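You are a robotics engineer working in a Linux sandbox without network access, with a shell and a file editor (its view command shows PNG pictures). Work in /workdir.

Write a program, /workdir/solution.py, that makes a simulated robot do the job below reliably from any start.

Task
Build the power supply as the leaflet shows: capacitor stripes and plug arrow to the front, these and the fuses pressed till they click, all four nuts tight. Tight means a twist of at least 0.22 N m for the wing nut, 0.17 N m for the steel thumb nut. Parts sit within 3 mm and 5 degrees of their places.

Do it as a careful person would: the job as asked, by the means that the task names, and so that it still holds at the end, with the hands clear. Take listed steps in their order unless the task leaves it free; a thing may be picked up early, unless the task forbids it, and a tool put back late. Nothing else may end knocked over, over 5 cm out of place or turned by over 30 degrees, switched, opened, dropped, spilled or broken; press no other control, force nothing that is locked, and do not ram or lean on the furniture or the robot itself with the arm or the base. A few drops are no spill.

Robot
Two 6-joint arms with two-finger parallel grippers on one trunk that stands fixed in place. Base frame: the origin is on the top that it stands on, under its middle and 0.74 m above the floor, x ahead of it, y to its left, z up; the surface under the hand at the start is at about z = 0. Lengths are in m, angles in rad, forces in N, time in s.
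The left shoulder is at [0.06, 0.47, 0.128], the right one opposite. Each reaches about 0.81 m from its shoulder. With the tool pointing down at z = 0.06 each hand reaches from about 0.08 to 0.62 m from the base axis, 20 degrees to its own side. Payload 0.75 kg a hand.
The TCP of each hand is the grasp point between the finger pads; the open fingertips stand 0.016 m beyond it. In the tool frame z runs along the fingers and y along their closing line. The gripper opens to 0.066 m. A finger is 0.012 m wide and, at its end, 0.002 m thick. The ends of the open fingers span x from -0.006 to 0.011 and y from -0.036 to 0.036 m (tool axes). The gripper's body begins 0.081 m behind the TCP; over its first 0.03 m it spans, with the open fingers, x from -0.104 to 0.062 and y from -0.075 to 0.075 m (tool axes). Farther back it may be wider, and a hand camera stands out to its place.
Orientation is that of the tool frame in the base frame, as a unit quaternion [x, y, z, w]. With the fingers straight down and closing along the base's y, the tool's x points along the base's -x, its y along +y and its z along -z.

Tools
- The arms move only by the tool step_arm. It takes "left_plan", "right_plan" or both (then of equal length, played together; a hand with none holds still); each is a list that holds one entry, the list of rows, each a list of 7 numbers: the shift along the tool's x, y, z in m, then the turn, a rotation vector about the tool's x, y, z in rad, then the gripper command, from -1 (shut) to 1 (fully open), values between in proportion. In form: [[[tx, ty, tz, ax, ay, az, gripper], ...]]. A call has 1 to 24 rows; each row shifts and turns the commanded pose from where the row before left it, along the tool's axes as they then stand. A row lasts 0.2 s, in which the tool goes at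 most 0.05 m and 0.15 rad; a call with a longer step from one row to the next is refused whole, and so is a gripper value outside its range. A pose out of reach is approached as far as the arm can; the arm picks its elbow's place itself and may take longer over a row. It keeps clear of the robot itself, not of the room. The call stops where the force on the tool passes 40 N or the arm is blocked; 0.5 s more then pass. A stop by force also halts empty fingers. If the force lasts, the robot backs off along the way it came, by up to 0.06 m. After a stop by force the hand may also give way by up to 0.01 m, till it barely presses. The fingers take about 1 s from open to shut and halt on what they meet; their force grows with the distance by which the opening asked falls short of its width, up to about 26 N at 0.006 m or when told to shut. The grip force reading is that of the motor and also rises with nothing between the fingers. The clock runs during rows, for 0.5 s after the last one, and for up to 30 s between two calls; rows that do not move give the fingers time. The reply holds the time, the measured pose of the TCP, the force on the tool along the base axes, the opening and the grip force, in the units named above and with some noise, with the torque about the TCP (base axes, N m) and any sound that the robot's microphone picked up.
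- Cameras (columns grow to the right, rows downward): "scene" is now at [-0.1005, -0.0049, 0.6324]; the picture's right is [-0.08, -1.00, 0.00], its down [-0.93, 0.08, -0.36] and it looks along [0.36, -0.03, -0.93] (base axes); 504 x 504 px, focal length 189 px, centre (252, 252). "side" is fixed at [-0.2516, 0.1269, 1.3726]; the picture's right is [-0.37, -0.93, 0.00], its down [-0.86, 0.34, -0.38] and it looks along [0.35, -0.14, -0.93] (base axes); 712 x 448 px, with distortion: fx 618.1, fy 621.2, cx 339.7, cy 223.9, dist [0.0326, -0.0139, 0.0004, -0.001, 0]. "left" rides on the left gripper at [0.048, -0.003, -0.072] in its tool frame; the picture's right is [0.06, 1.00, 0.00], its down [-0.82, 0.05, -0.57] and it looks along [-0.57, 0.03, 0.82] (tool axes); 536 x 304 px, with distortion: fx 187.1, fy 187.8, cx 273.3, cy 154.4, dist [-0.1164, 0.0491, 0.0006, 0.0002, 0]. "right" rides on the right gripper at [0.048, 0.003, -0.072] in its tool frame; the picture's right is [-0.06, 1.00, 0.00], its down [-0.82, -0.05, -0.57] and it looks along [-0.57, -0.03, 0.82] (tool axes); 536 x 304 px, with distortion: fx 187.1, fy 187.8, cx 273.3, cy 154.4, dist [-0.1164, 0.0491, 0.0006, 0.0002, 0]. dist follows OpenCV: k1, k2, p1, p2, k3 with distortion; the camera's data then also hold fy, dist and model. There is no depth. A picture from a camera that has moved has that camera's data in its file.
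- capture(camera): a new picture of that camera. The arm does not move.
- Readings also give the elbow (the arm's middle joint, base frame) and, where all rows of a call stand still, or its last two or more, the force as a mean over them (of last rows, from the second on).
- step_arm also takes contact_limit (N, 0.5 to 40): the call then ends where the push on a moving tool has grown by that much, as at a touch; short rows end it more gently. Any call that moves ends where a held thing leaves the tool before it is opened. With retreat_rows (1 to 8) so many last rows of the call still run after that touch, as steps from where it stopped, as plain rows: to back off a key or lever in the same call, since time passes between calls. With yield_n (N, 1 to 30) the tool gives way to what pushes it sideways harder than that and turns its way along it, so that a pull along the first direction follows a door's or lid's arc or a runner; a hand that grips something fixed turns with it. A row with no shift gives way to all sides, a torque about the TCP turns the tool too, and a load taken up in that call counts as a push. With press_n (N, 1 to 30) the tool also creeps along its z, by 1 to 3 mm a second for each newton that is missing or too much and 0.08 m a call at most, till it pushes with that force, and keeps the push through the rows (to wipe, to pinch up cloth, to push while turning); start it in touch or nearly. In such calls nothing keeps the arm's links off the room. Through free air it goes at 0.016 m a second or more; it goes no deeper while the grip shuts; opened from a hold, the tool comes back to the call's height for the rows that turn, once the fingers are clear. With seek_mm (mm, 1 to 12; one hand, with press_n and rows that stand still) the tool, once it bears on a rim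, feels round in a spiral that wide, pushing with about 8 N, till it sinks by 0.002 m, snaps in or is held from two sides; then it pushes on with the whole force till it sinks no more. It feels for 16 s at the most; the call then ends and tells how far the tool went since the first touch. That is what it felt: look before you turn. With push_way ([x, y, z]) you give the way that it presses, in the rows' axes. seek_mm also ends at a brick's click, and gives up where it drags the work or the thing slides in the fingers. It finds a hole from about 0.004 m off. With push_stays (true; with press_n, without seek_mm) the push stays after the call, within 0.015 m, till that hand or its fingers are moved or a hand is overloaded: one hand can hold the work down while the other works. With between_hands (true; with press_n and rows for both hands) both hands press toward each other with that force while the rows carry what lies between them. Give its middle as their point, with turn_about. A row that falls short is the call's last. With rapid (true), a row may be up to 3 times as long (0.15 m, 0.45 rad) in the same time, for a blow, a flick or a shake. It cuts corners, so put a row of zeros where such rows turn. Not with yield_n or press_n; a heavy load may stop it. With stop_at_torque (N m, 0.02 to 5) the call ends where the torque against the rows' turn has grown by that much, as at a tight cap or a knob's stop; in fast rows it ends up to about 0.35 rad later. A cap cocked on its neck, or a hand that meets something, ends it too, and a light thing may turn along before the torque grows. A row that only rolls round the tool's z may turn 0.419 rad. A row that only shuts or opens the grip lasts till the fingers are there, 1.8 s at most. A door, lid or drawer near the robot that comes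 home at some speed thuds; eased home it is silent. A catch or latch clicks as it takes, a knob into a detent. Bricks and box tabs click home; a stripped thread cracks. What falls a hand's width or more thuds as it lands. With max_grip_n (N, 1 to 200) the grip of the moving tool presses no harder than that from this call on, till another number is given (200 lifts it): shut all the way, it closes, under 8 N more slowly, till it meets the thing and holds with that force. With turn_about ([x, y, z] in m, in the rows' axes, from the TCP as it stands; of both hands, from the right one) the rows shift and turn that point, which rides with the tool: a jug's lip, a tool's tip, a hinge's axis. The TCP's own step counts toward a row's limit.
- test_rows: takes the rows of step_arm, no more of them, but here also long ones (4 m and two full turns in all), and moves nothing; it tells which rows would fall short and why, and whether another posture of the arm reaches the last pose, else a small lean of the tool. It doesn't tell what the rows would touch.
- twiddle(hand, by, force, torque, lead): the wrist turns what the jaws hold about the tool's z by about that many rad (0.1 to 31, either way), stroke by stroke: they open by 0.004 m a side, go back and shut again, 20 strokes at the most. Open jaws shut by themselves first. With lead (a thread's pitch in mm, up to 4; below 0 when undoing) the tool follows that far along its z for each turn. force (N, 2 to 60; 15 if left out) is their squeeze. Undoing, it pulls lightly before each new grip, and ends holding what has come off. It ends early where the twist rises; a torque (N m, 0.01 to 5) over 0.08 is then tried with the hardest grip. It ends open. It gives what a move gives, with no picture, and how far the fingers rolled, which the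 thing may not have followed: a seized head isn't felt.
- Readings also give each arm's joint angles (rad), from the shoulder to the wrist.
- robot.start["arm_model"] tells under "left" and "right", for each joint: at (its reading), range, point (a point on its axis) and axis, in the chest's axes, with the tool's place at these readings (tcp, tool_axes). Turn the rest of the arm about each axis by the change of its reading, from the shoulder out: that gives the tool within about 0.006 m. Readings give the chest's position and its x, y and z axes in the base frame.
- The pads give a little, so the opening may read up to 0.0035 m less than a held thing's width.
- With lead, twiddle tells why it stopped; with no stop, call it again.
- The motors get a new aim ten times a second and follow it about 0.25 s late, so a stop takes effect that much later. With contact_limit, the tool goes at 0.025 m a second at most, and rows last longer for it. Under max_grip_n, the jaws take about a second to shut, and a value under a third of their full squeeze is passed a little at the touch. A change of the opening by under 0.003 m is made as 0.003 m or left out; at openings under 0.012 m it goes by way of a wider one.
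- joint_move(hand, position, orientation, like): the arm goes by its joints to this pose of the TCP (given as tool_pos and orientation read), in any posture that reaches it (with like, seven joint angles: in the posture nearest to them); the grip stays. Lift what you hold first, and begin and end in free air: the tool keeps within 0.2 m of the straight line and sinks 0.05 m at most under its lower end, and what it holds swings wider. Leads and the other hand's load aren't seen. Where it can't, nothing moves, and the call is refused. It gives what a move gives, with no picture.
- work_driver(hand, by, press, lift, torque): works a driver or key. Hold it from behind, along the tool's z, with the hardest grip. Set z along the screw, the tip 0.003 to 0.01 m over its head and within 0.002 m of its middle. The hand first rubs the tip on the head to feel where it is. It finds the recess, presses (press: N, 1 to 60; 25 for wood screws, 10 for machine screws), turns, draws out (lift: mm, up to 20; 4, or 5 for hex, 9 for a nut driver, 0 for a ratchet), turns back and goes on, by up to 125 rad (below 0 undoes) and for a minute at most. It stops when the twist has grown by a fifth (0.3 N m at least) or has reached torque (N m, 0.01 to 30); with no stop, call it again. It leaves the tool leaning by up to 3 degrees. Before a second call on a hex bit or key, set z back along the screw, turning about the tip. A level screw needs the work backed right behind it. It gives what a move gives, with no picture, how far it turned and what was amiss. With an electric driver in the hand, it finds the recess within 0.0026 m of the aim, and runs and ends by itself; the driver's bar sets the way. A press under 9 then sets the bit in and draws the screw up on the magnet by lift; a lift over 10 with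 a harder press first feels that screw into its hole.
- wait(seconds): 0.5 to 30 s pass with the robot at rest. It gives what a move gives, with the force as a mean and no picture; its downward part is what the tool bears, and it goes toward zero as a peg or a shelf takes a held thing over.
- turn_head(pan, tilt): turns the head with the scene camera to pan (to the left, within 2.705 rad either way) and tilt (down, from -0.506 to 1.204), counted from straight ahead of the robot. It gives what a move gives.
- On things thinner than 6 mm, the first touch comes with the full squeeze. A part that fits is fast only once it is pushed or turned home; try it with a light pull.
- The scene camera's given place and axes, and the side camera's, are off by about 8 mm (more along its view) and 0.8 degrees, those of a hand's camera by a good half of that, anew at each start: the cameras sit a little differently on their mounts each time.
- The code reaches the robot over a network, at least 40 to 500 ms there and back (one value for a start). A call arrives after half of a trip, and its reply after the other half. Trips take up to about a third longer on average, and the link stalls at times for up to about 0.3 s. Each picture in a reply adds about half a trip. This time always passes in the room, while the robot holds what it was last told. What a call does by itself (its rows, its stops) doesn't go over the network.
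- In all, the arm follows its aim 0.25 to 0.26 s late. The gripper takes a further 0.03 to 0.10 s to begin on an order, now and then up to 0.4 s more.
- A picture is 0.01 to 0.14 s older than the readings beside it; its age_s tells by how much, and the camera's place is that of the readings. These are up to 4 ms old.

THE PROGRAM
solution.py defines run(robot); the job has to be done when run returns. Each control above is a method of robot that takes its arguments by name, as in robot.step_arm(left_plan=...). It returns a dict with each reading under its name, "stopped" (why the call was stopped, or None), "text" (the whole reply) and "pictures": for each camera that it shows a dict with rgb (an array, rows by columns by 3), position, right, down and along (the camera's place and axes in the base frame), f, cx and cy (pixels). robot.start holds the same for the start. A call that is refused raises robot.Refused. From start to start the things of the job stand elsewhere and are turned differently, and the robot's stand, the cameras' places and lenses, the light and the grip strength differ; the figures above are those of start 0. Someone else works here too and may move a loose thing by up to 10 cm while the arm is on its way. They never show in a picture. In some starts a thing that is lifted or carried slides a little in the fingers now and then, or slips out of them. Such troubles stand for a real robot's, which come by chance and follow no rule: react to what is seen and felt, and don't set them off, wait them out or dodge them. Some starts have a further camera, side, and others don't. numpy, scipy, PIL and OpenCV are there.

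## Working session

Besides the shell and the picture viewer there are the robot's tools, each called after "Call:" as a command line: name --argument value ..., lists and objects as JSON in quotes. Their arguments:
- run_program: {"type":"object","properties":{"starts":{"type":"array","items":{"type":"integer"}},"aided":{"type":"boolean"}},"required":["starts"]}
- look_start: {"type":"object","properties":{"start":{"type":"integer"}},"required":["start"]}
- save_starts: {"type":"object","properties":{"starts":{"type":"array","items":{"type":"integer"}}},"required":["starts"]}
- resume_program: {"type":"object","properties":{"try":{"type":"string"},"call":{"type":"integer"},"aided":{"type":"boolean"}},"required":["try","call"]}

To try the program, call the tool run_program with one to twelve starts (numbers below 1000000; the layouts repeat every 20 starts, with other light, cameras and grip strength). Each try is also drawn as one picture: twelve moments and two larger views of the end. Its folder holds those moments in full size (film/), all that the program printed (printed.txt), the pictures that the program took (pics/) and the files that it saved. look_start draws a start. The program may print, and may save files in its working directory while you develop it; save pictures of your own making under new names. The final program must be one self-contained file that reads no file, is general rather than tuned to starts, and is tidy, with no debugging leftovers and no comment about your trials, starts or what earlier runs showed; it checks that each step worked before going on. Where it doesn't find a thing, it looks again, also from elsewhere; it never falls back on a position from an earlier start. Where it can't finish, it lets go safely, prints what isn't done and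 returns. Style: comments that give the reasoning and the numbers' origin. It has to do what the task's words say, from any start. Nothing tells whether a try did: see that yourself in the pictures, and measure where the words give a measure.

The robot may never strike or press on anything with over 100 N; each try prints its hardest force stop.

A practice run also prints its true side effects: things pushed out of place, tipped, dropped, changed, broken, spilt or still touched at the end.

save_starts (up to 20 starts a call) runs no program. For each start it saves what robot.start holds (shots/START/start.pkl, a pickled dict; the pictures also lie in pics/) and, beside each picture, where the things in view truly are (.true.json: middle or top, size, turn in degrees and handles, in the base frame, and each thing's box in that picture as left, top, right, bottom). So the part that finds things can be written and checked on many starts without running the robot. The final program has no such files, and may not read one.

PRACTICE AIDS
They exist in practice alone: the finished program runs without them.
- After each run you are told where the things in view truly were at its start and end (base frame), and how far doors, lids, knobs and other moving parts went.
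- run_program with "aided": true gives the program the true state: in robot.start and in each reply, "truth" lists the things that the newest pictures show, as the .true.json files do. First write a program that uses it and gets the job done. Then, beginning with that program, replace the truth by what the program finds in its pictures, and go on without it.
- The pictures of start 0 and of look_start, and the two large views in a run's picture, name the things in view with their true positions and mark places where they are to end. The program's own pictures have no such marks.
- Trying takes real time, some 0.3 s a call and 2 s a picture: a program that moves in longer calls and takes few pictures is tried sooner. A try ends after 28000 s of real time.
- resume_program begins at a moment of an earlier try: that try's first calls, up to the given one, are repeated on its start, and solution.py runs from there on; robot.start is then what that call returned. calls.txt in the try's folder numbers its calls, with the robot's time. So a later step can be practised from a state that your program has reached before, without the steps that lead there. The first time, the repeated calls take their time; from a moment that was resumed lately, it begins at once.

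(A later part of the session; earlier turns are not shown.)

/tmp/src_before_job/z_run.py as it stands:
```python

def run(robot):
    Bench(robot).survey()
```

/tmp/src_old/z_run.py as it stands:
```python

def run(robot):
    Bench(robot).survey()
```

```bash
cd /workdir && cat src/f_world.py src/g_bench.py
```

```text
# ---------------------------------------------------------------------------------------------
# What is known of the bench: one Kalman filter over both arms' errors and all things' poses.
# ---------------------------------------------------------------------------------------------
class Thing:
    def __init__(self, kind, slot):
        self.kind, self.slot = kind, slot
        self.pose = None  # in the base frame, or in the tool's frame while an arm holds it; None if lost
        self.holder = None
        self.mounted = False
        self.last_place = None  # of a lost thing

    def where(self, joints=None):
        return self.holder.tool(joints) @ self.pose if self.holder else self.pose

    def lose(self):
        self.last_place = self.where()[:3, 3]
        self.pose, self.holder, self.mounted = None, None, False


def spread(level, height, lean, swing):
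    """Standard deviations of a thing's pose: along x and y, along z, about x and y, about z."""
    return np.array([level, level, height, lean, lean, swing]) + 1e-6


class Sight:
    """How a thing's edges fit a picture."""

    def __init__(self, step, information, agreeing, expected):
        self.step, self.information = step, information  # the pose's correction, and how well it is known
        self.agreeing, self.expected = agreeing, expected  # numbers of edge points
        self.share = agreeing / max(expected, 1)


class World:
    JITTER = slice(0, 6)  # what the joints differ by from their readings in one picture
    JITTER_SPREAD = np.array([0.4, 0.4, 0.4, 0.8, 0.8, 1.0]) / 1000
    NOISE = 0.35  # px, of one edge point
    BIAS = 0.25  # px, common to a whole curve: blur and glare make light things look larger
    LEAST = spread(0.08, 0.08, 0.002, 0.001)  # no picture is trusted farther than this

    def __init__(self, arms):
        self.arms, self.things = arms, []
        self.cov = np.zeros((6, 6))
        for arm in arms:
            arm.slot = self._grow(18)
            self.reset(arm.slot, ERROR_SPREAD)

    def _grow(self, size):
        self.cov = np.pad(self.cov, (0, size))
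        return slice(len(self.cov) - size, len(self.cov))

    def reset(self, slot, deviations):
        self.cov[slot], self.cov[:, slot] = 0, 0
        self.cov[slot, slot] = np.diag(np.square(deviations))

    def doubt(self, owner, deviations):
        self.cov[owner.slot, owner.slot] += np.diag(np.square(deviations))

    def jolt(self, deviations):
        """Allows for a slide of the chassis with all that is mounted, and for a little play between these."""
        slope, chassis = np.zeros((len(self.cov), 6)), self.things[0]
        for thing in [chassis, *(thing for thing in self.things if thing.mounted)]:
            together = np.eye(6)
            together[:3, 3:] = np.cross(np.eye(3), thing.pose[:3, 3] - chassis.pose[:3, 3]).T
            slope[thing.slot] = np.kron(np.eye(2), thing.pose[:3, :3].T) @ together * deviations
            self.doubt(thing, deviations / 4)
        self.cov += slope @ slope.T

    def add(self, kind):
        self.things.append(Thing(kind, self._grow(6)))
        return self.things[-1]

    def put(self, thing, frame, deviations, holder=None):
        thing.pose, thing.holder = frame, holder
        self.reset(thing.slot, deviations)

    def camera(self, view):
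        return view.arm.tool(view.joints) @ view.arm.mount() if view.arm else view.told

    @staticmethod
    def solids_of(kind, frame):
        """Per solid: the matrix from the base frame into its own, its half sizes, whether it is round."""
        into = np.tile(inverse(frame), (len(kind.solids), 1, 1))
        into[:, :3, 3] -= kind.solids[:, :3]
        return into, kind.solids[:, 3:6], kind.solids[:, 6] > 0

    def solids(self, without=()):
        things = [thing for thing in self.things if thing.pose is not None and thing not in without]
        return [np.concatenate(column) for column in zip(*(self.solids_of(t.kind, t.where()) for t in things))]

    @staticmethod
    def hidden(points, eye, solids):
        """Which points have a solid between them and the eye. Solids shrink so as not to hide their own edges."""
        into, half, is_round = solids
        half = np.maximum(half - 0.3, 0.05)[:, None]
        start = points @ into[:, :3, :3].transpose(0, 2, 1) + into[:, None, :3, 3]
        ray = (into[:, :3, :3] @ eye + into[:, :3, 3])[:, None] - start + 1e-9
        ends = np.stack([(-half - start) / ray, (half - start) / ray])
        enter, leave = ends.min(0).max(-1), ends.max(0).min(-1)
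        flat_start, flat_ray = start[..., :2], ray[..., :2]
        nearest = np.clip(-dot(flat_start, flat_ray) / dot(flat_ray, flat_ray), np.maximum(enter, 0), leave)
        within = length(flat_start + nearest[..., None] * flat_ray) < half[..., 0]
        return ((enter < leave) & (leave > 0) & (enter < 1) & (within | ~is_round[:, None])).any(0)

    def clearance(self, points, without=()):
        """The least distance from any of the points to any thing."""
        into, half, is_round = self.solids(without=without)
        local = abs(points @ into[:, :3, :3].transpose(0, 2, 1) + into[:, None, :3, 3])
        beyond = local - half[:, None]
        beyond[is_round, :, 0] = length(local[is_round, :, :2]) - half[is_round, :1]
        beyond[is_round, :, 1] = -99
        return (length(np.maximum(beyond, 0)) + np.minimum(beyond.max(-1), 0)).min()

    def _slope(self, view, thing):
        """How a thing seems to shift and turn along its own axes, per change of each unknown."""
        frame = thing.where(view.joints)
        seeming = -np.kron(np.eye(2), frame[:3, :3].T) @ view.arm.error_jacobian(view.joints, frame[:3, 3])
        if thing.holder:  # it rides with the tool, so only the camera's mount counts
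            seeming[:, :6], seeming[:, 12:] = 0, 0
        slope = np.zeros((6, len(self.cov)))
        slope[:, self.JITTER], slope[:, view.arm.slot], slope[:, thing.slot] = seeming[:, :6], seeming, np.eye(6)
        return slope

    def _edges(self, view, kind, relative, keep):
        """The pixels of the edge points in view, their normals, and how a change of pose moves them along these."""
        point, outward, counts = kind.seen_from(inverse(relative)[:3, 3])
        seen = carry(relative, point)
        pixels = view.pixels(seen)
        keep = keep & counts & view.shows(seen, pixels)
        point, seen, pixels = point[keep], seen[keep], pixels[keep]
        flow = (view.pixels(seen[:, None] + 0.01 * relative[:3, :3].T) - pixels[:, None]) * 100
        normals = unit(np.einsum("na,nak->nk", kind.edges[keep, 3:6], flow))[:, ::-1] * (1, -1)
        normals *= np.sign(np.einsum("na,nak,nk->n", outward[keep], flow, normals))[:, None]
        gain = np.einsum("nak,nk->na", flow, normals)
        return keep, pixels, normals, np.c_[gain, np.cross(point, gain)]

    def _snap(self, view, kind, relative, open_to_view, stiffness, step, reach):
        """Pulls a shape's edges onto the picture's, from coarse to fine."""
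        while True:
            keep, pixels, normals, slope = self._edges(view, kind, nudged(relative, step), open_to_view)
            if len(pixels) < 8:
                return None
            offsets, found = view.edge_offsets(pixels, normals, kind.edges[keep, 9:12], reach)
            goal = offsets + slope @ step
            member = kind.edges[keep, 14] == np.arange(kind.curves)[:, None]
            for scale in (reach / 1.5, reach / 2.5, reach / 3):  # strays count less and less
                noise = max(self.NOISE, reach / 6)
                weight = found / (1 + ((goal - slope @ step) / scale) ** 2) ** 2 / noise ** 2
                weighted = slope.T * weight
                weighted -= (weighted @ member.T / (member @ weight + self.BIAS ** -2)) @ (member * weight)
                step = np.linalg.solve(weighted @ slope + stiffness, weighted @ goal)
            if reach <= 2:
                return Sight(step, weighted @ slope, (found & (abs(goal - slope @ step) < 0.8)).sum(), len(goal))
            reach = max(2, round(reach * 0.6))

    def sight(self, view, kind, frame, prior, solids):
        """The best fit of a shape near a pose with that covariance; None if too little of it is in view."""
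        camera = self.camera(view)
        relative = inverse(camera) @ frame
        points = carry(frame, kind.seen_from(inverse(relative)[:3, 3])[0])
        rays = camera[:3, 3] - points
        # Farther off or flatter, neighbouring edges blur into each other.
        near = (length(rays) < 200 + 2.5 * kind.radius) & (rays[:, 2] > 0.4 * length(rays))
        keep = self._edges(view, kind, relative, near)[0]
        if keep.sum() < 8:
            return None
        open_to_view = near & ~self.hidden(points, camera[:3, 3], solids)
        slope = self._edges(view, kind, relative, open_to_view)[3]
        if len(slope) < 8:
            return None
        blur = np.sqrt(dot(slope @ prior, slope).max())  # px
        reach = int(np.clip(1.5 + 2.5 * blur, 3, 3 + kind.radius / 12))
        # Where the doubt is wider than edges can be told apart, many first guesses compete.
        guesses = np.random.default_rng(0).multivariate_normal(np.zeros(6), prior, int(min(6 * (blur / reach) ** 2, 50)))
        stiffness = np.linalg.inv(prior)
        sights = [self._snap(view, kind, relative, open_to_view, stiffness, guess, reach)
                  for guess in [np.zeros(6), *guesses]]
        return max(filter(None, sights), key=lambda s: s.agreeing - s.step @ stiffness @ s.step / 4, default=None)

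    def measure(self, view, thing, solids=None):
        """Learns from one thing in a picture. True if it is where expected, False if not, None if out of view."""
        slope = self._slope(view, thing)
        prior = slope @ self.cov @ slope.T + np.diag(self.LEAST ** 2)
        sight = self.sight(view, thing.kind, thing.where(view.joints), prior, solids or self.solids())
        TRACE('sight', self, view, thing, sight, prior)
        if sight is None:
            return None
        stiffness = np.linalg.inv(prior)
        if sight.share < 0.5 or sight.agreeing < 8 or sight.step @ stiffness @ sight.step > 30:
            return False
        gain = self.cov @ slope.T @ stiffness
        self.cov -= gain @ (prior - np.linalg.inv(sight.information + stiffness)) @ gain.T
        self._correct(gain @ sight.step, view)
        return True

    def _correct(self, change, view):
        view.joints = view.joints + change[self.JITTER]
        for arm in self.arms:
            arm.errors += change[arm.slot]
        for thing in self.things:
            if thing.pose is not None:
                thing.pose = nudged(thing.pose, change[thing.slot])

    def observe(self, view):
        """Learns from all things in a hand's picture, the best known first; tells the outcome for each."""
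        view.locate()
        self.reset(self.JITTER, self.JITTER_SPREAD)
        solids = self.solids()
        self.doubt(view.arm, ERROR_SPREAD / 500)  # the errors change a little with the posture
        # The cues of the other kinds hold against the blue tray only, not against the chassis.
        plain = (BOARD, TRANSFORMER, CAPACITOR, PLUG, FUSE)
        return {thing: self.measure(view, thing, solids) for thing in self.things
                if thing.pose is not None and not thing.holder and (thing.kind in plain or not thing.mounted)}

    def matches(self, view, thing, frames):
        """How strongly a thing's edges show at each of these poses: near 0 by chance, 0.2 to 0.7 if it is there."""
        kind, camera, others, scores = thing.kind, self.camera(view), self.solids([thing]), []
        near = length((others[0] @ frames[0][:, 3])[:, :3]) < 50 + length(others[1])
        for frame in frames:
            relative = inverse(camera) @ frame
            solids = [np.concatenate([a[near], b]) for a, b in zip(others, self.solids_of(kind, frame))]
            points = carry(frame, kind.seen_from(inverse(relative)[:3, 3])[0])
            _, pixels, normals, _ = self._edges(view, kind, relative, ~self.hidden(points, camera[:3, 3], solids))
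            scores.append(view.edge_strengths(pixels, normals).sum() / (len(pixels) + 4) if len(pixels) else 0)
        return np.array(scores)

    def plan_view(self, views, xs, ys, height):
        """The log colours of a level grid, blended from the pictures that see it best, and where any does."""
        grid = np.stack([*np.meshgrid(xs, ys, indexing="ij"), np.full((len(xs), len(ys)), height)], -1)
        total, weights = 0, 0
        for view in views:
            camera = self.camera(view)
            seen = carry(inverse(camera), grid).astype(np.float32)
            pixels = view.pixels(seen)
            distance = length(seen)
            weight = view.shows(seen, pixels) * ((camera[2, 3] - height) / distance) ** 6 * (200 / distance) ** 4
            weight *= 1 - 0.98 * view.blackness(pixels)
            total, weights = total + np.log(view.colours(pixels) + 12) * weight[..., None], weights + weight
        return (total / (weights[..., None] + 1e-12)).astype(np.float32), weights > 1e-5

    def candidates(self, views, kind, area, height, count, least=0.35):
        """(score, pose) of the best matches of a kind's marks in a convex area, with its origin at that height."""
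        cell = 1.0 if kind.radius < 20 else 2.0
        span = np.arange(-int((kind.radius + 14) / cell), int((kind.radius + 14) / cell) + 1) * cell
        xs, ys = (np.arange(low + span[0], high + span[-1], cell) for low, high in zip(area.min(0), area.max(0)))
        colours, covered = self.plan_view(views, xs, ys, height + kind.face)
        layers = [colours @ mark[0].astype(np.float32) for mark in kind.marks]
        x, y = np.meshgrid(span, span, indexing="ij")
        best, best_angle = np.full(covered.shape, -9.0), np.zeros(covered.shape)
        turns = int(kind.period / min(0.2, 8 / kind.radius)) + 1
        for angle in (np.arange(turns) - turns // 2) * kind.period / turns:
            u, v = x * np.cos(angle) + y * np.sin(angle), y * np.cos(angle) - x * np.sin(angle)
            shares = []
            for layer, (_, high, low, contrast) in zip(layers, kind.marks):
                kernel = high(u, v) / high(u, v).sum() - low(u, v) / low(u, v).sum()
                shares.append(cv2.filter2D(layer, -1, (kernel / contrast).astype(np.float32)))
            score = 0.8 * np.min(shares, 0) + 0.2 * np.mean(shares, 0)  # every mark has to be there
            best_angle[score > best] = angle
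            best = np.maximum(best, score)
        allowed = np.zeros(covered.shape, np.uint8)
        cv2.fillConvexPoly(allowed, np.round((area - (xs[0], ys[0])) / cell)[:, ::-1].astype(np.int32), 1)
        allowed &= cv2.erode(covered.astype(np.uint8), np.ones((len(span) // 2,) * 2))
        best[allowed == 0] = -9
        found = []
        while len(found) < count and best.max() > least:
            i, j = np.unravel_index(best.argmax(), best.shape)
            found.append((best[i, j], pose((xs[i], ys[j], height), turn(Z * best_angle[i, j]))))
            best[np.hypot(xs[:, None] - xs[i], ys - ys[j]) < kind.radius + 3] = -9
        return found

    def contrasts(self, view, kind, frames, widths):
        """Per pose, about how many edge points show their cue between so far inside and so far outside."""
        relative = inverse(self.camera(view)) @ frames
        points, outward, counts = kind.seen_from(np.linalg.inv(relative)[:, None, :3, 3])
        fall = 0
        for sign in (1, -1):
            seen = (points - sign * widths * outward) @ relative[:, :3, :3].transpose(0, 2, 1) + relative[:, None, :3, 3]
            pixels = view.pixels(seen)
            counts = counts & view.shows(seen, pixels)
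            fall = fall + sign * dot(np.log(view.colours(pixels) + 12), kind.edges[:, 9:12])
        return dot(counts, np.tanh(2 * fall))

    def tumbled(self, views, kind, frame):
        """The pose near a rough one, at any height and tilt, that suits all the pictures together.

        Of many random steps the best few survive, and the steps shrink round by round. Some are
        quarter turns, since an outline may look the same after these.
        """
        random, frames = np.random.default_rng(0), [frame]
        for size in np.geomspace(kind.radius / 5, 0.25, 20):
            steps = random.normal(size=(120, 6)) * np.repeat([size, 1.5 * size / kind.radius], 3)
            steps *= random.uniform(0.2, 1, (120, 1))
            steps[:12, 5] += np.arange(12) * np.pi / 2
            frames = np.array([*frames, *(nudged(frames[random.integers(len(frames))], step) for step in steps)])
            widths = 0.6 + random.uniform(0, 2 * size, (len(kind.edges), 1))
            frames = frames[np.argsort(-sum(self.contrasts(view, kind, frames, widths) for view in views))[:6]]
        return frames[0]


# ---------------------------------------------------------------------------------------------
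# Finding things.
# ---------------------------------------------------------------------------------------------
# Where each hand looks first: the way from the chassis to the tray's end on its side, and from the
# tray's middle to its back (both 0..1), the TCP's height, the turn toward the chassis and the lean.
# Turns and leans differ widely, since only that tells the errors of the joints from each other.
SURVEY = [(0.15, 0.0, 170, 0.0, 0.0), (0.15, -0.3, 130, -0.6, 0.15), (0.2, 0.3, 120, 0.8, -0.2),
          (0.35, 0.0, 150, 1.5, 0.3), (0.5, 0.5, 120, 0.0, -0.3), (0.5, 0.0, 100, -0.8, 0.0),
          (0.5, -0.55, 100, 0.3, -0.1), (0.8, -0.55, 100, 1.3, 0.0), (0.8, 0.5, 130, 0.6, -0.25),
          (0.8, -0.1, 150, -0.2, 0.1), (0.88, -0.65, 110, 0.0, 0.0)]
SURVEY_VIEWS = len(SURVEY)
CLEAR_SIGHT = np.array([-0.2, 0.0, 0.98])  # in the tool's frame: the middle of the view beside the fingers
CAMERA_PLACE = np.array([48.0, 0.0, -72.0])
JUST_FOUND = spread(2.0, 0.3, 0.002, 0.15)
TUMBLED = spread(2.0, 2.0, 0.08, 0.08)
BETWEEN_VIEWS = spread(0.4, 0.2, 0.002, 0.01)


class Bench:
    """The robot, and what it sees on the tray."""

    def __init__(self, robot):
        self.robot = robot
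        self.arms = [Arm(robot, "left"), Arm(robot, "right")]
        self.world = World(self.arms)
        self.chassis = self.world.add(CHASSIS)
        self.tray = None  # its four corners
        self.decoys = []

    def find_tray(self):
        """The tray is the largest blue patch in the head's picture, and the chassis lies on it."""
        xs, ys = np.arange(60, 700, 3.0), np.arange(-700, 700, 3.0)
        picture = self.robot.start["pictures"]["scene"]
        for pan, tilt in ((0.0, 1.1), (0.4, 0.9), (-0.4, 0.9), (0.0, 1.1)):
            views = [View(picture)]
            colours, covered = self.world.plan_view(views, xs, ys, FLOOR + 5)
            blue = covered & (colours @ WARM < -0.3) & (colours @ (Z - Y) > 0.13)
            blue = cv2.morphologyEx(blue.astype(np.uint8), cv2.MORPH_CLOSE, np.ones((9, 9)))
            outlines = cv2.findContours(blue, cv2.RETR_EXTERNAL, cv2.CHAIN_APPROX_SIMPLE)[0]
            if outlines:
                corners = cv2.boxPoints(cv2.minAreaRect(max(outlines, key=cv2.contourArea)))
                self.tray = corners[:, ::-1] * 3.0 + (xs[0], ys[0])
                for _, frame in self.world.candidates(views, CHASSIS, self.tray, FLOOR + CHASSIS.rests[0], 1):
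                    return frame
            self.robot.turn_head(pan=pan, tilt=tilt)
            picture = self.robot.capture(camera="scene")["pictures"]["scene"]
        raise Failed("the tray with the chassis was not found")

    def view_from(self, arm, point, height, yaw, lean=0.0):
        """Brings a hand's camera over a point of the tray. Gives its picture in a list, empty if out of reach."""
        axes = turn(Z * yaw) @ turn(-Y * lean) @ DOWN
        eye, ray = axes @ CAMERA_PLACE + Z * height, axes @ CLEAR_SIGHT
        hit = eye + ray * (FLOOR - eye[2]) / ray[2]
        target = pose((*(point[:2] - hit[:2]), height), axes)
        try:
            path = arm.path([target], 40)
        except Failed:
            return []
        arm.follow(path, rest=1)
        return [arm.look()]

    def survey(self):
        """Looks over the tray with both hands, which finds the parts and the arms' errors together."""
        world, frame = self.world, self.find_tray()
        extent = carry(inverse(frame), np.c_[self.tray, np.zeros(4)])
        left, right = self.arms
        ends = {left: extent[:, 1].max(), right: extent[:, 1].min()}
        self.parking = {arm: pose(carry(frame, (-20, 0.85 * end, 170)), DOWN) for arm, end in ends.items()}
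        left.move(self.parking[left])
        views = []
        for arm in (right, left):
            for out, back, height, yaw, lean in SURVEY:
                point = carry(frame, (back * extent[:, 0].max(), out * ends[arm], 0))
                views += self.view_from(arm, point, height, heading(frame) - np.sign(ends[arm]) * yaw, lean)
        self.chassis.pose = frame
        # The errors are too large for one linear step, so the pictures are gone through again and
        # again, each time from the result before: by the chassis alone, with the big parts, with all.
        for kinds in ([], [], LOOSE_KINDS[:6], LOOSE_KINDS[6:]):
            for kind in kinds:
                things = [world.add(kind) for _ in range(kind.count)]
                self.search(things, views, self.upright_guesses(views, kind, self.tray))
            world.reset(self.chassis.slot, spread(12, 0, 0, 0.04))
            for arm in self.arms:
                world.reset(arm.slot, ERROR_SPREAD)
            for thing in world.things[1:]:
                world.reset(thing.slot, JUST_FOUND)
            confirmed = [view.arm for view in views if world.observe(view)[self.chassis]]
            TRACE('pass', self, views, confirmed)
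            if min(confirmed.count(arm) for arm in self.arms) < 3:
                raise Failed("the hands' cameras did not make out the chassis")

    def fit(self, views, kind, frame, deviations=JUST_FOUND):
        """Fits one pose to the nearest pictures in turn. Gives it with the share of its edge points that agree."""
        world, cov, counts = self.world, np.diag(deviations ** 2), []
        others = world.solids()
        for view in sorted(views, key=lambda view: length(world.camera(view)[:3, 3] - frame[:3, 3])):
            prior = cov + np.diag(BETWEEN_VIEWS ** 2)
            solids = [np.concatenate(pair) for pair in zip(others, world.solids_of(kind, frame))]
            sight = world.sight(view, kind, frame, prior, solids) if len(counts) < 5 else None
            if sight:
                stiffness = np.linalg.inv(prior)
                fits = sight.share > 0.4 and sight.step @ stiffness @ sight.step < 16
                counts.append((sight.agreeing * fits, sight.expected))
                if fits:
                    frame, cov = nudged(frame, sight.step), np.linalg.inv(sight.information + stiffness)
        return frame, np.divide(*np.sum([(0, 5), *counts], 0))

    def upright_guesses(self, views, kind, area):
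        """(bonus, pose, its deviations) where a kind's marks show on a holder or the floor, and no known thing is."""
        column = np.arange(-6, 30, 3)[:, None] * Z
        for rest in kind.rests:
            yield from [(0.3 * min(score, 1) + 0.1 * (rest == kind.rests[0]), frame, JUST_FOUND)
                        for score, frame in self.world.candidates(views, kind, area, FLOOR + rest, kind.count + 14)
                        if self.world.clearance(frame[:3, 3] + column) > 2][:kind.count + 5]

    def tumbled_guesses(self, views, kind, area):
        """The same for a thing that has fallen, and may lie aslant on top of others."""
        def is_free(frame):
            return self.world.clearance(carry(frame, kind.solids[-1:, :3])) > 0.7

        rough = [entry for height in np.arange(0, CAPACITOR.top, 3 + kind.radius / 12)
                 for entry in self.world.candidates(views, kind, area, FLOOR + height, 6, 0.15) if is_free(entry[1])]
        places = []
        for score, frame in sorted(rough, key=lambda entry: -entry[0]):
            if len(places) < 4 and all(length(frame[:2, 3] - place) > 6 + kind.radius / 4 for place in places):
                places.append(frame[:2, 3])
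                frame = self.world.tumbled(views, kind, frame)
                if is_free(frame):
                    yield 0.3 * min(score, 1) - 0.1, frame, TUMBLED

    def search(self, things, views, guesses):
        """Gives lost things of one kind the guesses at which their edges fit best."""
        kind, found = things[0].kind, []
        for bonus, frame, deviations in guesses:
            if kind is CAPACITOR:  # its stripe is a notch in a thin rim, told only from the exact middle
                middle = self.fit(views, kind, frame, deviations)[0][:3, 3]
                frame = [*self.world.candidates(views, kind, middle[None, :2], middle[2], 1), (0, frame)][0][1]
            frame, share = self.fit(views, kind, frame, deviations)
            TRACE('candidate', kind, bonus, share, frame)
            # With height and tilt free, edges that belong to other things can make up two thirds.
            least = max(0.45 + 0.1 * self.misses(frame), 0.68 * (deviations is TUMBLED))
            if share > least and frame[2, 3] > FLOOR - 2:
                found.append((share + bonus - 0.2 * self.misses(frame), frame, deviations))
        for thing in things:
            if found:
                self.world.put(thing, *max(found, key=lambda entry: entry[0])[1:])
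                found = [entry for entry in found if length(entry[1][:2, 3] - thing.pose[:2, 3]) > kind.radius]

    def misses(self, frame):
        """How often a thing has seemed to be at this place and wasn't."""
        return sum(length(frame[:3, 3] - place) < 5 for place in self.decoys)
```

```bash
cd /workdir && cat src/h_hands.py
```

```text
# ---------------------------------------------------------------------------------------------
# Taking and carrying.
# ---------------------------------------------------------------------------------------------
JUST_PLACED = spread(0.6, 0.5, 0.01, 0.03)
JOLT = spread(0.3, 0.0, 0.0, 0.002)  # the chassis has some play in its corner brackets
ON_TARGET = np.array([1.4, 2.2, 2.0])  # how far open fingers may be off, along the tool's axes
# Places along the tool's x: the middles of the pads and of the fingertips, and as near to the
# wrist's axis as the pads still hold a nut.
MID_PAD, MID_TIP, NEAR_AXIS = 1.5, 2.0, 0.7
EMPTY = 1.2  # an opening under this holds nothing: the thinnest parts measure 3 mm, and the pads give 1.3


def hand_points(opening):
    """Points on the fingers, which widen and thicken toward their roots, and under the gripper's body."""
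    points = [(x, y, -81) for x in (-100, -50, 0, 60) for y in (-75, 0, 75)]
    for rise in (0, 4, 8, 14, 20, 28, 36, 44, 52, 70):
        for x in np.linspace(-2.5 - 0.38 * rise, 7 + 0.25 * rise, 4):
            for y in np.linspace(0, 2.5 + 0.47 * rise, 3) + opening / 2:
                points += [(x, y, TIP - rise), (x, -y, TIP - rise)]
    return np.array(points)


def spins(period):
    """The turns about z that leave a thing of this period as it was."""
    return np.arange(0, 2 * np.pi - 0.01, period or np.pi / 12)


def pinch(frame, angle, tips, ahead):
    """The upright tool with its fingertips so high over a frame's origin, which lies so far along the tool's x."""
    return pose(frame[:3, 3], turn(Z * angle)) @ pose((ahead, 0, tips + TIP), DOWN)


class Grip:
    """A way to take a thing: how deep, how far round its axis, and how far leaning about the pads' middle."""

    def __init__(self, kind, tips, spin, lean):
        self.kind, self.tips, self.spin, self.lean = kind, tips, spin, lean
        self.opening = min(kind.width + 14, 66)

    def on(self, frame):
        """The tool's pose on a thing with this pose."""
        # A nut has to turn about the wrist's axis, and a fuse's cradle leaves just room for the fingertips.
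        ahead = {WING_NUT: NEAR_AXIS, THUMB_NUT: NEAR_AXIS, FUSE: MID_TIP}.get(self.kind, MID_PAD)
        return spun(frame, self.spin) @ pose((self.tips + 4.5) * Z, turn(self.lean)) @ pinch(pose(), 0, -4.5, ahead)

    def alike(self, frame):
        """Of the poses in which the thing looks the same as in this one, the one that is square to the tool."""
        return frame if self.kind.period > np.pi else spun(frame, self.spin) @ pose(axes=turn(self.lean * X))


class Hands(Bench):
    """Finds, takes, carries and lets go. One arm works at a time, while the other keeps to its end of the tray."""

    def __init__(self, robot):
        super().__init__(robot)
        self.view, self.seen = None, {}  # its newest picture, and which things this shows where expected
        self.held = None
        self.span = 0.0  # the opening with which the held thing was taken
        self.stands = []  # (kind, pose) of all that was taken from a holder, which stays behind

    def use_arm_at(self, point):
        arm = self.arms[int(carry(inverse(self.chassis.pose), point)[1] < 0)]
        if arm is not self.arm:
            self.park()
            self.arm = arm

    def park(self):
        self.travel(self.parking[self.arm], 66)

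    def look(self):
        self.view = self.arm.look()
        self.seen = self.world.observe(self.view)
        TRACE('look', self, self.view, self.seen)

    def height_seen(self, thing, heights, lead=0.06):
        """By which of these heights a thing has to be raised to fit the newest picture, and how well it then does.

        In doubt it has stayed: another height has to score more by this lead.
        """
        frame = thing.where(self.view.joints)
        scores = self.world.matches(self.view, thing, [raised(frame, height) for height in heights])
        best = np.argmax(scores - lead * np.minimum(abs(heights) / 2, 1))
        TRACE('say', '  height', thing.kind.name, heights[best], scores[best], scores[np.argmin(abs(heights))])
        return heights[best], scores[best]

    def find(self, thing):
        """Looks for a lost thing from several sides: round its last place first, then all over the tray."""
        ends = [self.parking[arm][:3, 3] for arm in sorted(self.arms, key=lambda arm: arm is not self.arm)]
        middle = self.chassis.pose[:3, 3]
        spots = [middle + share * (end - middle) for end in ends for share in (0.6, 1.0)]
        square = np.array([[1, 1], [1, -1], [-1, -1], [-1, 1]])
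        for spot in spots if thing.last_place is None else [thing.last_place, *spots]:
            self.use_arm_at(spot)
            self.rise(110)
            self.arm.set_opening(66, wait=False)
            centre = np.array([np.clip(spot[0], middle[0] - 30, middle[0] + 30), spot[1], 0])
            views = [view for x, y, yaw in ((0, 50, -0.9), (-50, 0, 0), (50, 0, 0), (0, -50, 0.9))
                     for view in self.view_from(self.arm, centre + (x, y, 0), 110, yaw)]
            for view in views:
                self.world.observe(view)
            if views:
                where = views, thing.kind, spot[:2] + 120 * square
                self.search([thing], views, [*self.upright_guesses(*where), *self.tumbled_guesses(*where)])
            TRACE('say', 'FIND', thing.kind.name, spot, thing.pose is not None and (thing.pose[:3, 3], turn_of(thing.pose[:3, :3]) * 57.3))
            if thing.pose is not None:
                return
        raise Failed(f"the {thing.kind.name} was not found")

    def merit(self, tool, opening, without):
        """How good a pose is for the hand: first room for the fingers, then a wrist near its usual roll."""
        try:
            elbow, roll = self.arm.posture(tool)[[2, 5]]
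            self.arm.posture(raised(tool, 50))
        except Failed:
            return -np.inf
        if elbow > 2.6:  # from 2.65 on, the robot holds the hand back from its own shoulder
            return -np.inf
        points = carry(tool, hand_points(opening))
        room = min(self.world.clearance(points, without), 8) - max(FLOOR - 1.5 - points[:, 2].min(), 0)
        return room - abs(heading(tool @ pose(axes=DOWN))) - 20 * max(abs(roll) - 2.6, 0)

    def go(self, *targets, step):
        if not self.arm.move(*targets, step=step):
            raise Failed(f"the hand was stopped on its way ({self.arm.reply['stopped']})")

    def rise(self, height):
        tool = self.arm.tool()
        if tool[2, 3] < height - 2:
            self.go(raised(tool, height - tool[2, 3]), step=15)

    def travel(self, target, opening=None):
        """Up, across and down, with hand and load over all that stands between."""
        start, held = self.arm.tool(), [self.held] if self.held else []
        points = np.vstack([hand_points(66), *(carry(t.pose, t.kind.edges[:, :3] * (1, 1, 0)) for t in held)])
        line = np.linspace(start[:3, 3], target[:3, 3], 2 + int(length(target[:2, 3] - start[:2, 3]) / 10))
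        # The tallest loose part may have been moved since it was seen, so the way is never lower than that.
        height = FLOOR + CAPACITOR.top + 12 + points[:, 2].max()
        while height < 150 and min(self.world.clearance(points @ end[:3, :3].T + (x, y, height), held)
                                   for x, y, _ in line for end in (start, target)) < 12:
            height += 8
        self.rise(height)
        if opening:
            self.arm.set_opening(opening, wait=False)
        # The corner is given twice, so that the trailing arm doesn't cut it.
        self.go(*[raised(target, height - target[2, 3])] * (2 if target[2, 3] < height - 1 else 0), target, step=25)

    def approach(self, target):
        """Brings the open fingers down to the pose that a function gives from the newest pictures.

        The joints stick too much for small corrections, so a miss is mended by coming down anew.
        """
        arm, bias = self.arm, np.zeros(3)
        for attempt in range(6):
            miss = (inverse(target()) @ arm.tool())[:3, 3]
            TRACE('say', '  approach', attempt, miss)
            if (abs(miss) < ON_TARGET * (1 + 0.15 * attempt * (attempt > 2))).all():
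                return
            if attempt:
                bias -= np.clip(target()[:3, :3] @ miss / 2, -1, 1)
            goal = pose(bias) @ target()
            self.go(*[backed(goal, 8)] * (2 if miss[2] > -8 else 0), goal, step=4.5)
            self.look()
        raise Failed("the fingers did not get into place")

    def shut(self, kind):
        """Tells whether the fingers then span the kind's width, less what the pads give."""
        self.arm.set_opening(0)
        self.arm.relax()
        self.span = self.arm.opening
        return abs(self.span - (kind.width - 1.3)) < 2.4

    def write_off(self, thing, reason):
        """Notes that a thing has to be looked for anew, and rather somewhere else.

        A mounted one counts as gone only if the fingers have shut on nothing.
        """
        if not thing.mounted or self.arm.opening < EMPTY:
            self.decoys.append(thing.pose[:3, 3])
            thing.lose()
        raise Failed(reason)

    def confirm(self, thing):
        """Makes sure by the newest picture that a loose thing is where it is thought to be.

        In dim light a part that is there may score 0.2, so less is asked where a search has found it again.
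        """
        score = self.world.matches(self.view, thing, [thing.pose])[0]
        TRACE('say', '  confirm', self.seen[thing], score)
        if not (self.seen[thing] or thing.mounted or score > 0.25 - 0.12 * self.misses(thing.pose)):
            self.write_off(thing, f"the {thing.kind.name} is no longer where it was")

    def best_grip(self, thing, goal):
        """The grip that leaves most room for the hand, at the thing's goal too. It leans only where it has to."""
        kind = thing.kind
        on_holder = thing.last_place is None and thing.pose[2, 3] > FLOOR + kind.rests[0] - 2
        tips = kind.tips if on_holder else max(kind.tips, -kind.rests[-1] - 1)  # they just touch what it lies on

        def merit(grip):
            there = [self.merit(grip.on(spun(goal, spin)), kind.width + 6, [thing])
                     for spin in spins(kind.period)] if kind.period else [0]
            return max(there) + self.merit(grip.on(thing.pose), grip.opening, [thing])

        # The pads stay flat on the thing in a lean about their closing line, or about a fuse's own axis.
        ways = (X, Y) if kind is FUSE else (Y,)
        for leans in [[0 * Z], *([size * way, -size * way] for way in ways for size in (0.1, 0.2, 0.3))]:
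            grips = [Grip(kind, tips, spin, lean) for spin in spins(kind.period and np.pi) for lean in leans]
            grip = max(grips, key=merit)
            if merit(grip) > -np.inf:
                TRACE('say', '  grip', grip.spin, grip.lean, merit(grip), self.arm.posture(grip.on(thing.pose))[2])
                return grip
        self.write_off(thing, f"the {kind.name} is out of reach")

    def pick(self, thing, goal):
        self.use_arm_at(thing.pose[:3, 3])
        arm, kind, world = self.arm, thing.kind, self.world
        grip = self.best_grip(thing, goal)
        self.travel(backed(grip.on(thing.pose), kind.top - grip.tips + 20), grip.opening)
        self.look()
        self.confirm(thing)
        self.approach(lambda: grip.on(thing.pose))
        self.confirm(thing)
        if not self.shut(kind):
            self.write_off(thing, f"the fingers missed the {kind.name}")
        if kind is SPACER or len(kind.rests) > 1:
            self.stands.append((kind, thing.pose))

        # The fingers centre what they take, and square it if it has flat sides; a picture tells the rest.
        held = inverse(arm.tool()) @ grip.alike(thing.pose)
        held[1, 3] = 0
        squared = kind in (BOARD, PLUG, FUSE)
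        if squared:
            held = spun(held, wrapped(heading(held), np.pi))
        tilt = max(0.005, *np.sqrt(np.diag(world.cov)[thing.slot][3:5]))
        world.put(thing, held, np.array([0.5, 0.2, 0.1, tilt, tilt, 0.01 if squared else 0.07]), arm)
        self.held, thing.mounted = thing, False
        self.look()
        world.measure(self.view, thing)
        TRACE('say', '  taken', self.span, held[:3, 3], thing.pose[:3, 3])
        arm.push = -3.0 if kind is TRANSFORMER else 0.0  # its weight
        self.go(raised(arm.tool(), 25), step=4)
        self.check_hold()
        world.doubt(thing, spread(0.1, 0.2, 0.004, 0.005))
        world.measure(self.view, thing)
        TRACE('say', '  lifted', arm.opening, thing.pose[:3, 3], turn_of(held[:3, :3].T @ thing.pose[:3, :3]) * 57.3)

    def check_grip(self):
        if abs(self.arm.opening - self.span) > 1.8:
            raise Failed(f"the {self.held.kind.name} slipped")

    def check_hold(self):
        """Makes sure that the thing is still held, and sees how far it has slid along the fingers."""
        thing = self.held
        self.check_grip()
        self.look()
        tips = thing.pose[2, 3] - TIP
        overlap = thing.kind.solids[-1, [2, 5]].sum() - tips  # of the fingers with the solid that they span
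        heights = np.arange(max(5, tips // 2), min(1.5 - overlap, -1), -0.5)
        # Thin steel and glass show so faintly in the fingers that by chance a wrong height leads by up to 0.12.
        rise, score = self.height_seen(thing, heights, 0.16 if thing.kind in (WING_NUT, FUSE) else 0.06)
        if score > 0.15 and abs(rise) > 0.7:
            thing.pose = raised(thing.pose, -rise)

    def comes_up(self):
        """Tries the held thing with a light pull, about 10 N. If it is fast, the hand comes back down."""
        start = self.arm.tool()
        self.arm.move(raised(start, 6), step=2.5)
        fast = self.arm.tugs()
        TRACE('say', '  pull', self.arm.force[2], self.arm.tool()[2, 3] - start[2, 3])
        if fast:
            self.arm.move(start, step=2.5)
            self.world.jolt(JOLT)
        return not fast

    def let_go(self, frame):
        """Opens by little, since neighbours are near, and backs off upward."""
        arm, thing = self.arm, self.held
        self.world.put(thing, frame, JUST_PLACED)
        self.held, arm.push = None, 0.0
        arm.set_opening(arm.opening + 8.5)
        self.go(raised(arm.tool(), frame[2, 3] + thing.kind.top + 16 + TIP - arm.tool()[2, 3]), step=6)

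    def step_down(self, target, height, end, stride):
        """One step toward a pose, from so high over it to 2.5 mm under the end. False if something is in the way.

        The arm yields 1 mm to some 1.3 to 3 N, so a short step only touches what it meets.
        """
        start, goal = self.arm.tool()[2, 3], max(height - stride, end - 2.5)
        self.arm.move(raised(target, goal), step=stride / 2.4)
        return start - self.arm.tool()[2, 3] > 0.4 * (height - goal) or not self.arm.touches()

    def touch_down(self, target):
        """Down toward a pose till something is met, or to just under it."""
        for _ in range(12):
            height = self.arm.tool()[2, 3] - target[2, 3]
            if height < -1.5 or not self.step_down(target, height, -1.5, 4):
                return

    def free_spot(self):
        """Where the held thing can be laid down: the board on its stand, all else on bare floor near by."""
        thing, here = self.held, self.held.where()
        if thing.kind is BOARD:
            return next(frame for kind, frame in self.stands if kind is BOARD)
        outline = self.tray.astype(np.float32)

        def merit(spot):
            room = min(cv2.pointPolygonTest(outline, tuple(spot), True) - 10,
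                       length(spot - self.arm.points[1, :2]) - 190,  # nearer the shoulder, the elbow is at its end
                       self.world.clearance(np.array([[*spot, FLOOR + 10]]), [thing]),
                       *(length(spot - frame[:2, 3]) - kind.radius for kind, frame in self.stands))
            return min(room - thing.kind.radius, 14) - length(spot - here[:2, 3]) / 50

        side = np.sign(self.parking[self.arm][1, 3] - self.chassis.pose[1, 3])
        spots = carry(self.chassis.pose, [(x, side * y, 0) for x in range(-96, 97, 8) for y in range(140, 380, 8)])
        return pose((*max(spots[:, :2], key=merit), FLOOR + thing.kind.rests[-1]))

    def free_hand(self):
        """After a mishap: lays down what the fingers still hold, and takes them out of the way."""
        arm, thing = self.arm, self.held
        arm.relax(rest=5)  # fingers that have lost their thing take a second to meet
        TRACE('say', 'free hand', arm.opening)
        if thing and arm.opening > EMPTY:
            if self.comes_up():  # what is stuck is left there, or the chassis would come along
                target = self.free_spot() @ inverse(thing.pose)
                self.go(raised(arm.tool(), 10), step=4)
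                self.travel(raised(target, 25))
                self.touch_down(target)
            self.let_go(thing.where())
        else:
            arm.set_opening(arm.opening + 10)
        if thing:
            self.held = None
            thing.lose()
        self.rise(110)
```

```bash
cd /workdir && cat src/i_job.py src/z_run.py; cat dev/build.py
```

```text
# ---------------------------------------------------------------------------------------------
# The job.
# ---------------------------------------------------------------------------------------------
class Seat:
    """A part's place on the chassis or the board. Its entry is the height over it at which the two first meet."""

    def __init__(self, kind, base, place, entry, angle=0.0):
        self.kind, self.base, self.place, self.entry = kind, base, pose(place, turn(Z * angle)), entry


def leaflet():
    """All seats, in the leaflet's order. The heights are the thicknesses of the parts below, added up."""
    studs = [(x, y + BOARD_PLACE[1], top) for (x, y), top in zip(CORNERS, STUD_TOPS)]
    on_board = BOARD_PLACE[2] + BOARD_TOP
    return [
        *(Seat(kind, CHASSIS, (x, y, z), BOLT_TOP - z)
          for kind, z in ((PAD, 0), (TRANSFORMER, 3), (DISC, 30.6), (WING_NUT, 33.7)) for x, y in BOLTS),
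        *(Seat(SPACER, CHASSIS, (x, y, 0), top) for x, y, top in studs),
        Seat(BOARD, CHASSIS, BOARD_PLACE, max(STUD_TOPS) - BOARD_PLACE[2]),
        *(Seat(THUMB_NUT, CHASSIS, (x, y, on_board), top - on_board) for x, y, top in studs[:2]),
        *(Seat(FUSE, BOARD, (x, y, 9), 6, np.pi / 2) for x, y in FUSE_CLIPS),
        *(Seat(CAPACITOR, BOARD, (x, y, BOARD_TOP), 4.5) for x, y in CAPACITOR_RINGS),
        Seat(PLUG, BOARD, (*PLUG_SOCKET, BOARD_TOP), 7)]


TIGHT = {WING_NUT: 0.22, THUMB_NUT: 0.17}  # N m, from the task
# The turn after which a nut offers the same grip again (two wings, ten flats), and the opening
# with which the fingers pass round it.
REGRIP = {WING_NUT: (np.pi, 44), THUMB_NUT: (np.pi / 5, 33)}
STROKE = (-2.85, 1.6)  # rad; the wrist's range is 3.05 either way, and the rest is kept for tightening
RUN_DOWN = 38.0  # rad; either nut takes six turns from the thread's start to its seat
SNUG = 0.12  # N m; three times what the wrist's friction reads
# How high a push fit stands over its seat before the click, and from where down it is surely in its guide.
PUSH_FITS = {FUSE: (3.0, 4.8), CAPACITOR: (1.1, 3.2), PLUG: (1.5, 5.9)}


class Job(Hands):
    """Mounts the parts one by one."""

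    def __init__(self, robot):
        super().__init__(robot)
        self.seats = leaflet()  # those still empty; the first is being worked on
        self.spin = 0.0  # which of its like ways round the held part is to go in

    def build(self):
        self.survey()
        while self.seats:
            self.mount(next(t for t in self.world.things if t.kind is self.seats[0].kind and not t.mounted))
            self.seats.pop(0)

    def mount(self, thing):
        """Takes a part to its seat and makes it fast; after a mishap, begins again from where the part then is."""
        fit = self.start_nut if thing.kind in TIGHT else self.press_in if thing.kind in PUSH_FITS else self.slip_on
        TRACE('say', '=====', thing.kind.name)
        for _ in range(6):
            if thing.pose is None:
                self.find(thing)
            try:
                self.pick(thing, self.seat())
                fit(thing)
                break
            except Failed as mishap:
                print(f"Trying again: {mishap}")
                TRACE('say', 'MISHAP', mishap)
                self.recover()
        else:
            raise Failed(f"the {thing.kind.name} could not be fitted")
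        if thing.kind in TIGHT:
            self.screw_down(thing)

    def recover(self):
        try:
            self.free_hand()
        except Failed:  # the thing may slip out while it is being laid down
            self.free_hand()

    # Bringing a part to its seat

    def base(self):
        return next(thing for thing in self.world.things if thing.kind is self.seats[0].base)

    def seat(self):
        return self.base().pose @ self.seats[0].place

    def target(self, height=0.0):
        """The tool's pose with the held part so high over its seat."""
        return raised(spun(self.seat(), self.spin), height) @ inverse(self.held.pose)

    def offset(self):
        """Where the held part is, counted from its seat."""
        return self.held.where()[:3, 3] - self.seat()[:3, 3]

    def bring(self, thing):
        """Carries the held part to just over its entry."""
        arm, entry = self.arm, self.seats[0].entry

        def merit(spin):
            tool = spun(self.seat(), spin) @ inverse(thing.pose)
            if thing.kind in TIGHT:  # wound back, for a long first stroke
                return -abs(arm.clockwise * wrapped(arm.solve(tool, arm.joints)[5]) - STROKE[0] - 0.1)
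            return self.merit(tool, thing.kind.width + 6, [thing, self.base()])

        self.spin = max(spins(0 if thing.kind in TIGHT else thing.kind.period), key=merit)
        arm.clicked = False
        self.travel(self.target(entry + 20))
        self.check_hold()
        if self.seen[self.base()] is False and thing.kind is not BOARD:  # the board hides what is under it
            self.world.jolt(12 * JOLT)  # something may have pushed the chassis
            self.look()
            TRACE('say', '  BASE NOT SEEN', self.seen[self.base()])
        self.go(self.target(entry + 4), step=3)
        self.check_hold()
        TRACE('say', '  over', self.seen[self.base()], self.offset())

    def lower(self, end, enough, within=np.inf):
        """Lowers the held part to so high over its seat; a click, or a stall under the second height, counts as well.

        The joints stop with half a mm of scatter, which is about the play. So a part that stalls,
        or ends farther aside than it may, is lifted and comes down again: first against its
        miss, then also on a spiral round the aim, in case that is off.
        """
        entry, bias = self.seats[0].entry, np.zeros(3)
        for attempt in range(14):
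            aside = 0.45 * np.sqrt(max(attempt - 2, 0)) * turn(Z * 2.4 * attempt) @ X
            for _ in range(20):
                height = self.offset()[2]
                # Past the threads' starts and steps, in the top 11 mm, the strides are longer.
                sank = self.step_down(pose(bias + aside) @ self.target(), height, end, 4 if height > entry - 11 else 8)
                TRACE('say', '  lower', attempt, self.offset(), self.arm.force.round(), '' if sank else 'STALL')
                self.check_grip()
                if not sank or self.offset()[2] < end + 1:
                    break
            miss = self.offset() - aside
            if self.arm.clicked or miss[2] < enough and abs(miss[:2]).max() < within + 0.1 * attempt:
                return
            bias[:2] -= np.clip(miss[:2] / 2, -0.6, 0.6)
            self.lift(5)
        raise Failed(f"the {self.held.kind.name} did not go down to its seat")

    def lift(self, height):
        self.arm.move(self.target(min(self.offset()[2], self.seats[0].entry + 1) + height), step=2.5)
        self.world.jolt(JOLT / 2)
        self.check_hold()

    def leave(self, thing, height=0.0):
        """Lets go of the part at its seat, and looks that it has neither jammed nor come up with the fingers."""
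        self.let_go(raised(spun(self.seat(), self.spin), height))
        thing.mounted = True
        self.world.jolt(JOLT)
        self.look()
        frames = [raised(thing.pose, rise) for rise in np.arange(-2, self.seats[0].entry + 3)]
        scores = self.world.matches(self.view, thing, frames)
        TRACE('say', '  left', self.seen.get(thing), scores[:5].max(), scores[5:].max(), (inverse(self.seat()) @ thing.pose)[:3, 3])
        if scores[5:].max() > scores[:5].max() + 0.2:  # by chance, a wrong height leads by 0.1 at the most
            thing.pose = frames[scores.argmax()]
            raise Failed(f"the {thing.kind.name} did not stay down")

    def slip_on(self, thing):
        """Threads a part on its bolt or studs. The thin ones slide down the last mm, where the fingertips end."""
        self.bring(thing)
        under = TIP - thing.pose[2, 3]
        end = under + 1.5 if under > -1.5 else 0
        self.lower(end, end + 2.5)
        self.leave(thing)

    # Push fits

    def bear(self, target, forces):
        """Pushes down toward a pose, harder each time, till it clicks or the hand slides past the pose."""
        arm = self.arm
        for force in forces:
            if arm.clicked or arm.tool()[2, 3] < target[2, 3] - 2:
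                break
            arm.push = force
            arm.move(raised(target, arm.tool()[2, 3] - target[2, 3] - 1), rest=2)
            TRACE('say', '  bear', arm.push, (arm.tool() - target)[:3, 3], arm.force.round())
        arm.relax()

    def press_in(self, thing):
        """Pushes a part home in the fingers and, if it slides in these before it clicks, with their tips."""
        arm, kind = self.arm, thing.kind
        proud, guided = PUSH_FITS[kind]
        self.bring(thing)
        for _ in range(3):
            # The clips' end stops leave a fuse little play, and it tilts in the fingers rather than stall.
            self.lower(proud, guided, 0.6 if kind is FUSE else np.inf)
            self.bear(self.target(), (7, 12) if kind is FUSE else (10, 15, 20, 25))  # a fuse slides at 12 N
            if arm.clicked or kind is FUSE:
                break
            self.check_hold()
            if self.offset()[2] < proud + 2:
                break
            self.lift(6)
        else:
            raise Failed(f"the {kind.name} did not go into its socket")
        self.leave(thing, 0 if arm.clicked else proud)
        if not arm.clicked:
            arm.set_opening(0)
            top = pinch(self.seat(), heading(arm.tool()) + np.pi, kind.top + 0.5, MID_TIP)
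            for forces in ((16, 23, 30), (22, 29, 35)):  # the task's push fits take 25 N at the most
                self.go(raised(top, proud + 3), step=4)
                self.touch_down(top)
                self.bear(top, forces)
                self.go(raised(top, 15), step=5)
                if arm.clicked:
                    self.world.put(thing, spun(self.seat(), self.spin), JUST_PLACED)
                    return
            self.world.doubt(thing, JUST_FOUND)
            raise Failed(f"the {kind.name} did not click")

    # Nuts

    def start_nut(self, nut):
        """Sets a nut on its thread and gives it a first stroke under a light push."""
        arm = self.arm
        self.bring(nut)
        for _ in range(4):
            # It rests on the thread's start (4.9 or 6.1 mm up) or on the chamfer (6.9), give or take 1.3.
            self.lower(-3, 8.2)
            arm.move(self.target(self.offset()[2] - 2))
            start = arm.wound()
            free = arm.roll(STROKE[1] - start, stop_at_torque=SNUG)
            TRACE('say', '  first stroke', free, self.offset(), arm.torque[2], arm.opening, arm.force.round())
            self.check_grip()
            # It has caught if it is now well under the chamfer; in doubt, a pull tells.
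            if free and (self.offset()[2] < 6.0 or not self.comes_up()):
                self.world.put(nut, raised(self.seat(), self.offset()[2]), JUST_PLACED)
                self.held, nut.mounted = None, True
                return
            arm.roll(start - arm.wound())
            self.lift(6)
        raise Failed(f"the {nut.kind.name} did not catch its thread")

    def regrip(self, nut, limit, ahead):
        """Lets go of the nut, rolls back toward that limit and takes it again, squarely and low."""
        arm = self.arm
        period, opening = REGRIP[nut.kind]
        back = max((arm.wound() - limit) // period, 0) * period
        for _ in range(4):
            arm.set_opening(opening)
            arm.roll(-back)
            self.world.jolt(JOLT / 2)
            angle = heading(arm.tool()) + np.pi
            self.approach(lambda: pinch(self.seat(), angle, 3.5, ahead))
            if self.shut(nut.kind):
                return
            TRACE('say', '  MISGRIP', self.span)
            back = 0.8 * np.sign(arm.wound() + 1.5)  # it met the wings
        raise Failed(f"the fingers found no hold on the {nut.kind.name}")

    def is_down(self, nut):
        """Whether a picture shows the nut in the fingers on its seat."""
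        nut.pose = pose(self.seat()[:3, 3], turn(Z * heading(self.arm.tool())))
        self.look()
        return self.height_seen(nut, np.arange(-1, 7, 0.5))[0] < 2.5

    def screw_down(self, nut):
        """Runs a nut down stroke by stroke, and tightens it."""
        arm, turned, idle = self.arm, STROKE[1] - STROKE[0], [0.04]
        # The twist aimed at is well over the one asked for; it is lowered only if the grip can't bear it.
        margins = [1.45, 1.3, 1.2, 1.12]
        arm.relax()
        for _ in range(24):
            self.regrip(nut, STROKE[0], 1.0)
            start = arm.wound()
            free = arm.roll(STROKE[1] - start, stop_at_torque=SNUG)
            turned += arm.wound() - start
            TRACE('say', '  stroke', turned, free, carry(inverse(arm.tool()), self.seat()[:3, 3]), arm.torque[2], self.span, arm.opening, arm.force.round())
            if free:
                idle.append(arm.torque[2])
            elif self.is_down(nut) or turned > 0.85 * RUN_DOWN:
                self.regrip(nut, 0.0, 2.2)  # nearer the pads' edge, the twist would squeeze the nut out
                if self.tighten(np.clip(np.median(idle), 0.03, 0.1) + margins.pop(0) * TIGHT[nut.kind]):
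                    arm.set_opening(REGRIP[nut.kind][1])
                    self.go(raised(arm.tool(), 30), step=6)
                    self.world.jolt(2 * JOLT)
                    self.look()
                    return
                if not margins:
                    break
        raise Failed(f"the {nut.kind.name} did not come tight")

    def tighten(self, twist):
        """Turns on in small steps till the wrist reads this twist. False if the grip gives way first.

        The seat takes up some 0.05 N m per step. A wing nut's hub slips at about 0.15 N m, and
        half a rad later the fingers bear on the wings.
        """
        arm = self.arm
        for _ in range(17):
            arm.roll(0.08, rest=1)
            readings = [arm.torque[2]]
            while len(readings) < 3 and np.mean(readings) > twist - 0.02:  # one reading is off by 0.025 N m
                arm.send([], rest=1)
                readings.append(arm.torque[2])
            TRACE('say', '  tighten', twist, np.array(readings), arm.opening, carry(inverse(arm.tool()), self.seat()[:3, 3]))
            if abs(arm.opening - self.span) > 1.6:
                break
            if np.mean(readings) > twist:
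                return True
        return False


def run(robot):
    job = Job(robot)
    try:
        job.build()
        job.park()
        print("The power supply is built.")
    except (Failed, robot.Refused) as reason:
        print(f"Stopped: {reason}. Not done: {', '.join(seat.kind.name for seat in job.seats) or 'parking the hands'}.")
        TRACE('say', 'STOPPED', traceback.format_exc())
        if job.chassis.pose is not None:
            try:
                job.recover()
                job.park()
            except (Failed, robot.Refused) as further:
                print(f"The hand stays where it is: {further}.")
"""build.py [dev tail file] : joins src/*.py into solution.py (dev build with log, or final without)"""
import sys,glob,re
def source():
    return ''.join(open(f).read() for f in sorted(glob.glob('/workdir/src/*.py')))
if __name__=='__main__':
    s=source()
    if len(sys.argv)>1: s+=open('/workdir/dev/tail.py').read()+open('/workdir/dev/state.py').read()+(open(sys.argv[1]).read() if sys.argv[1]!='-' else '')
    else: s=re.sub(r'^ *TRACE\(.*\n','',s,flags=re.M).rstrip()+'\n'
    open('/workdir/solution.py','w').write(s);compile(s,'solution.py','exec');print(len(s.split('\n')),'lines')
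```

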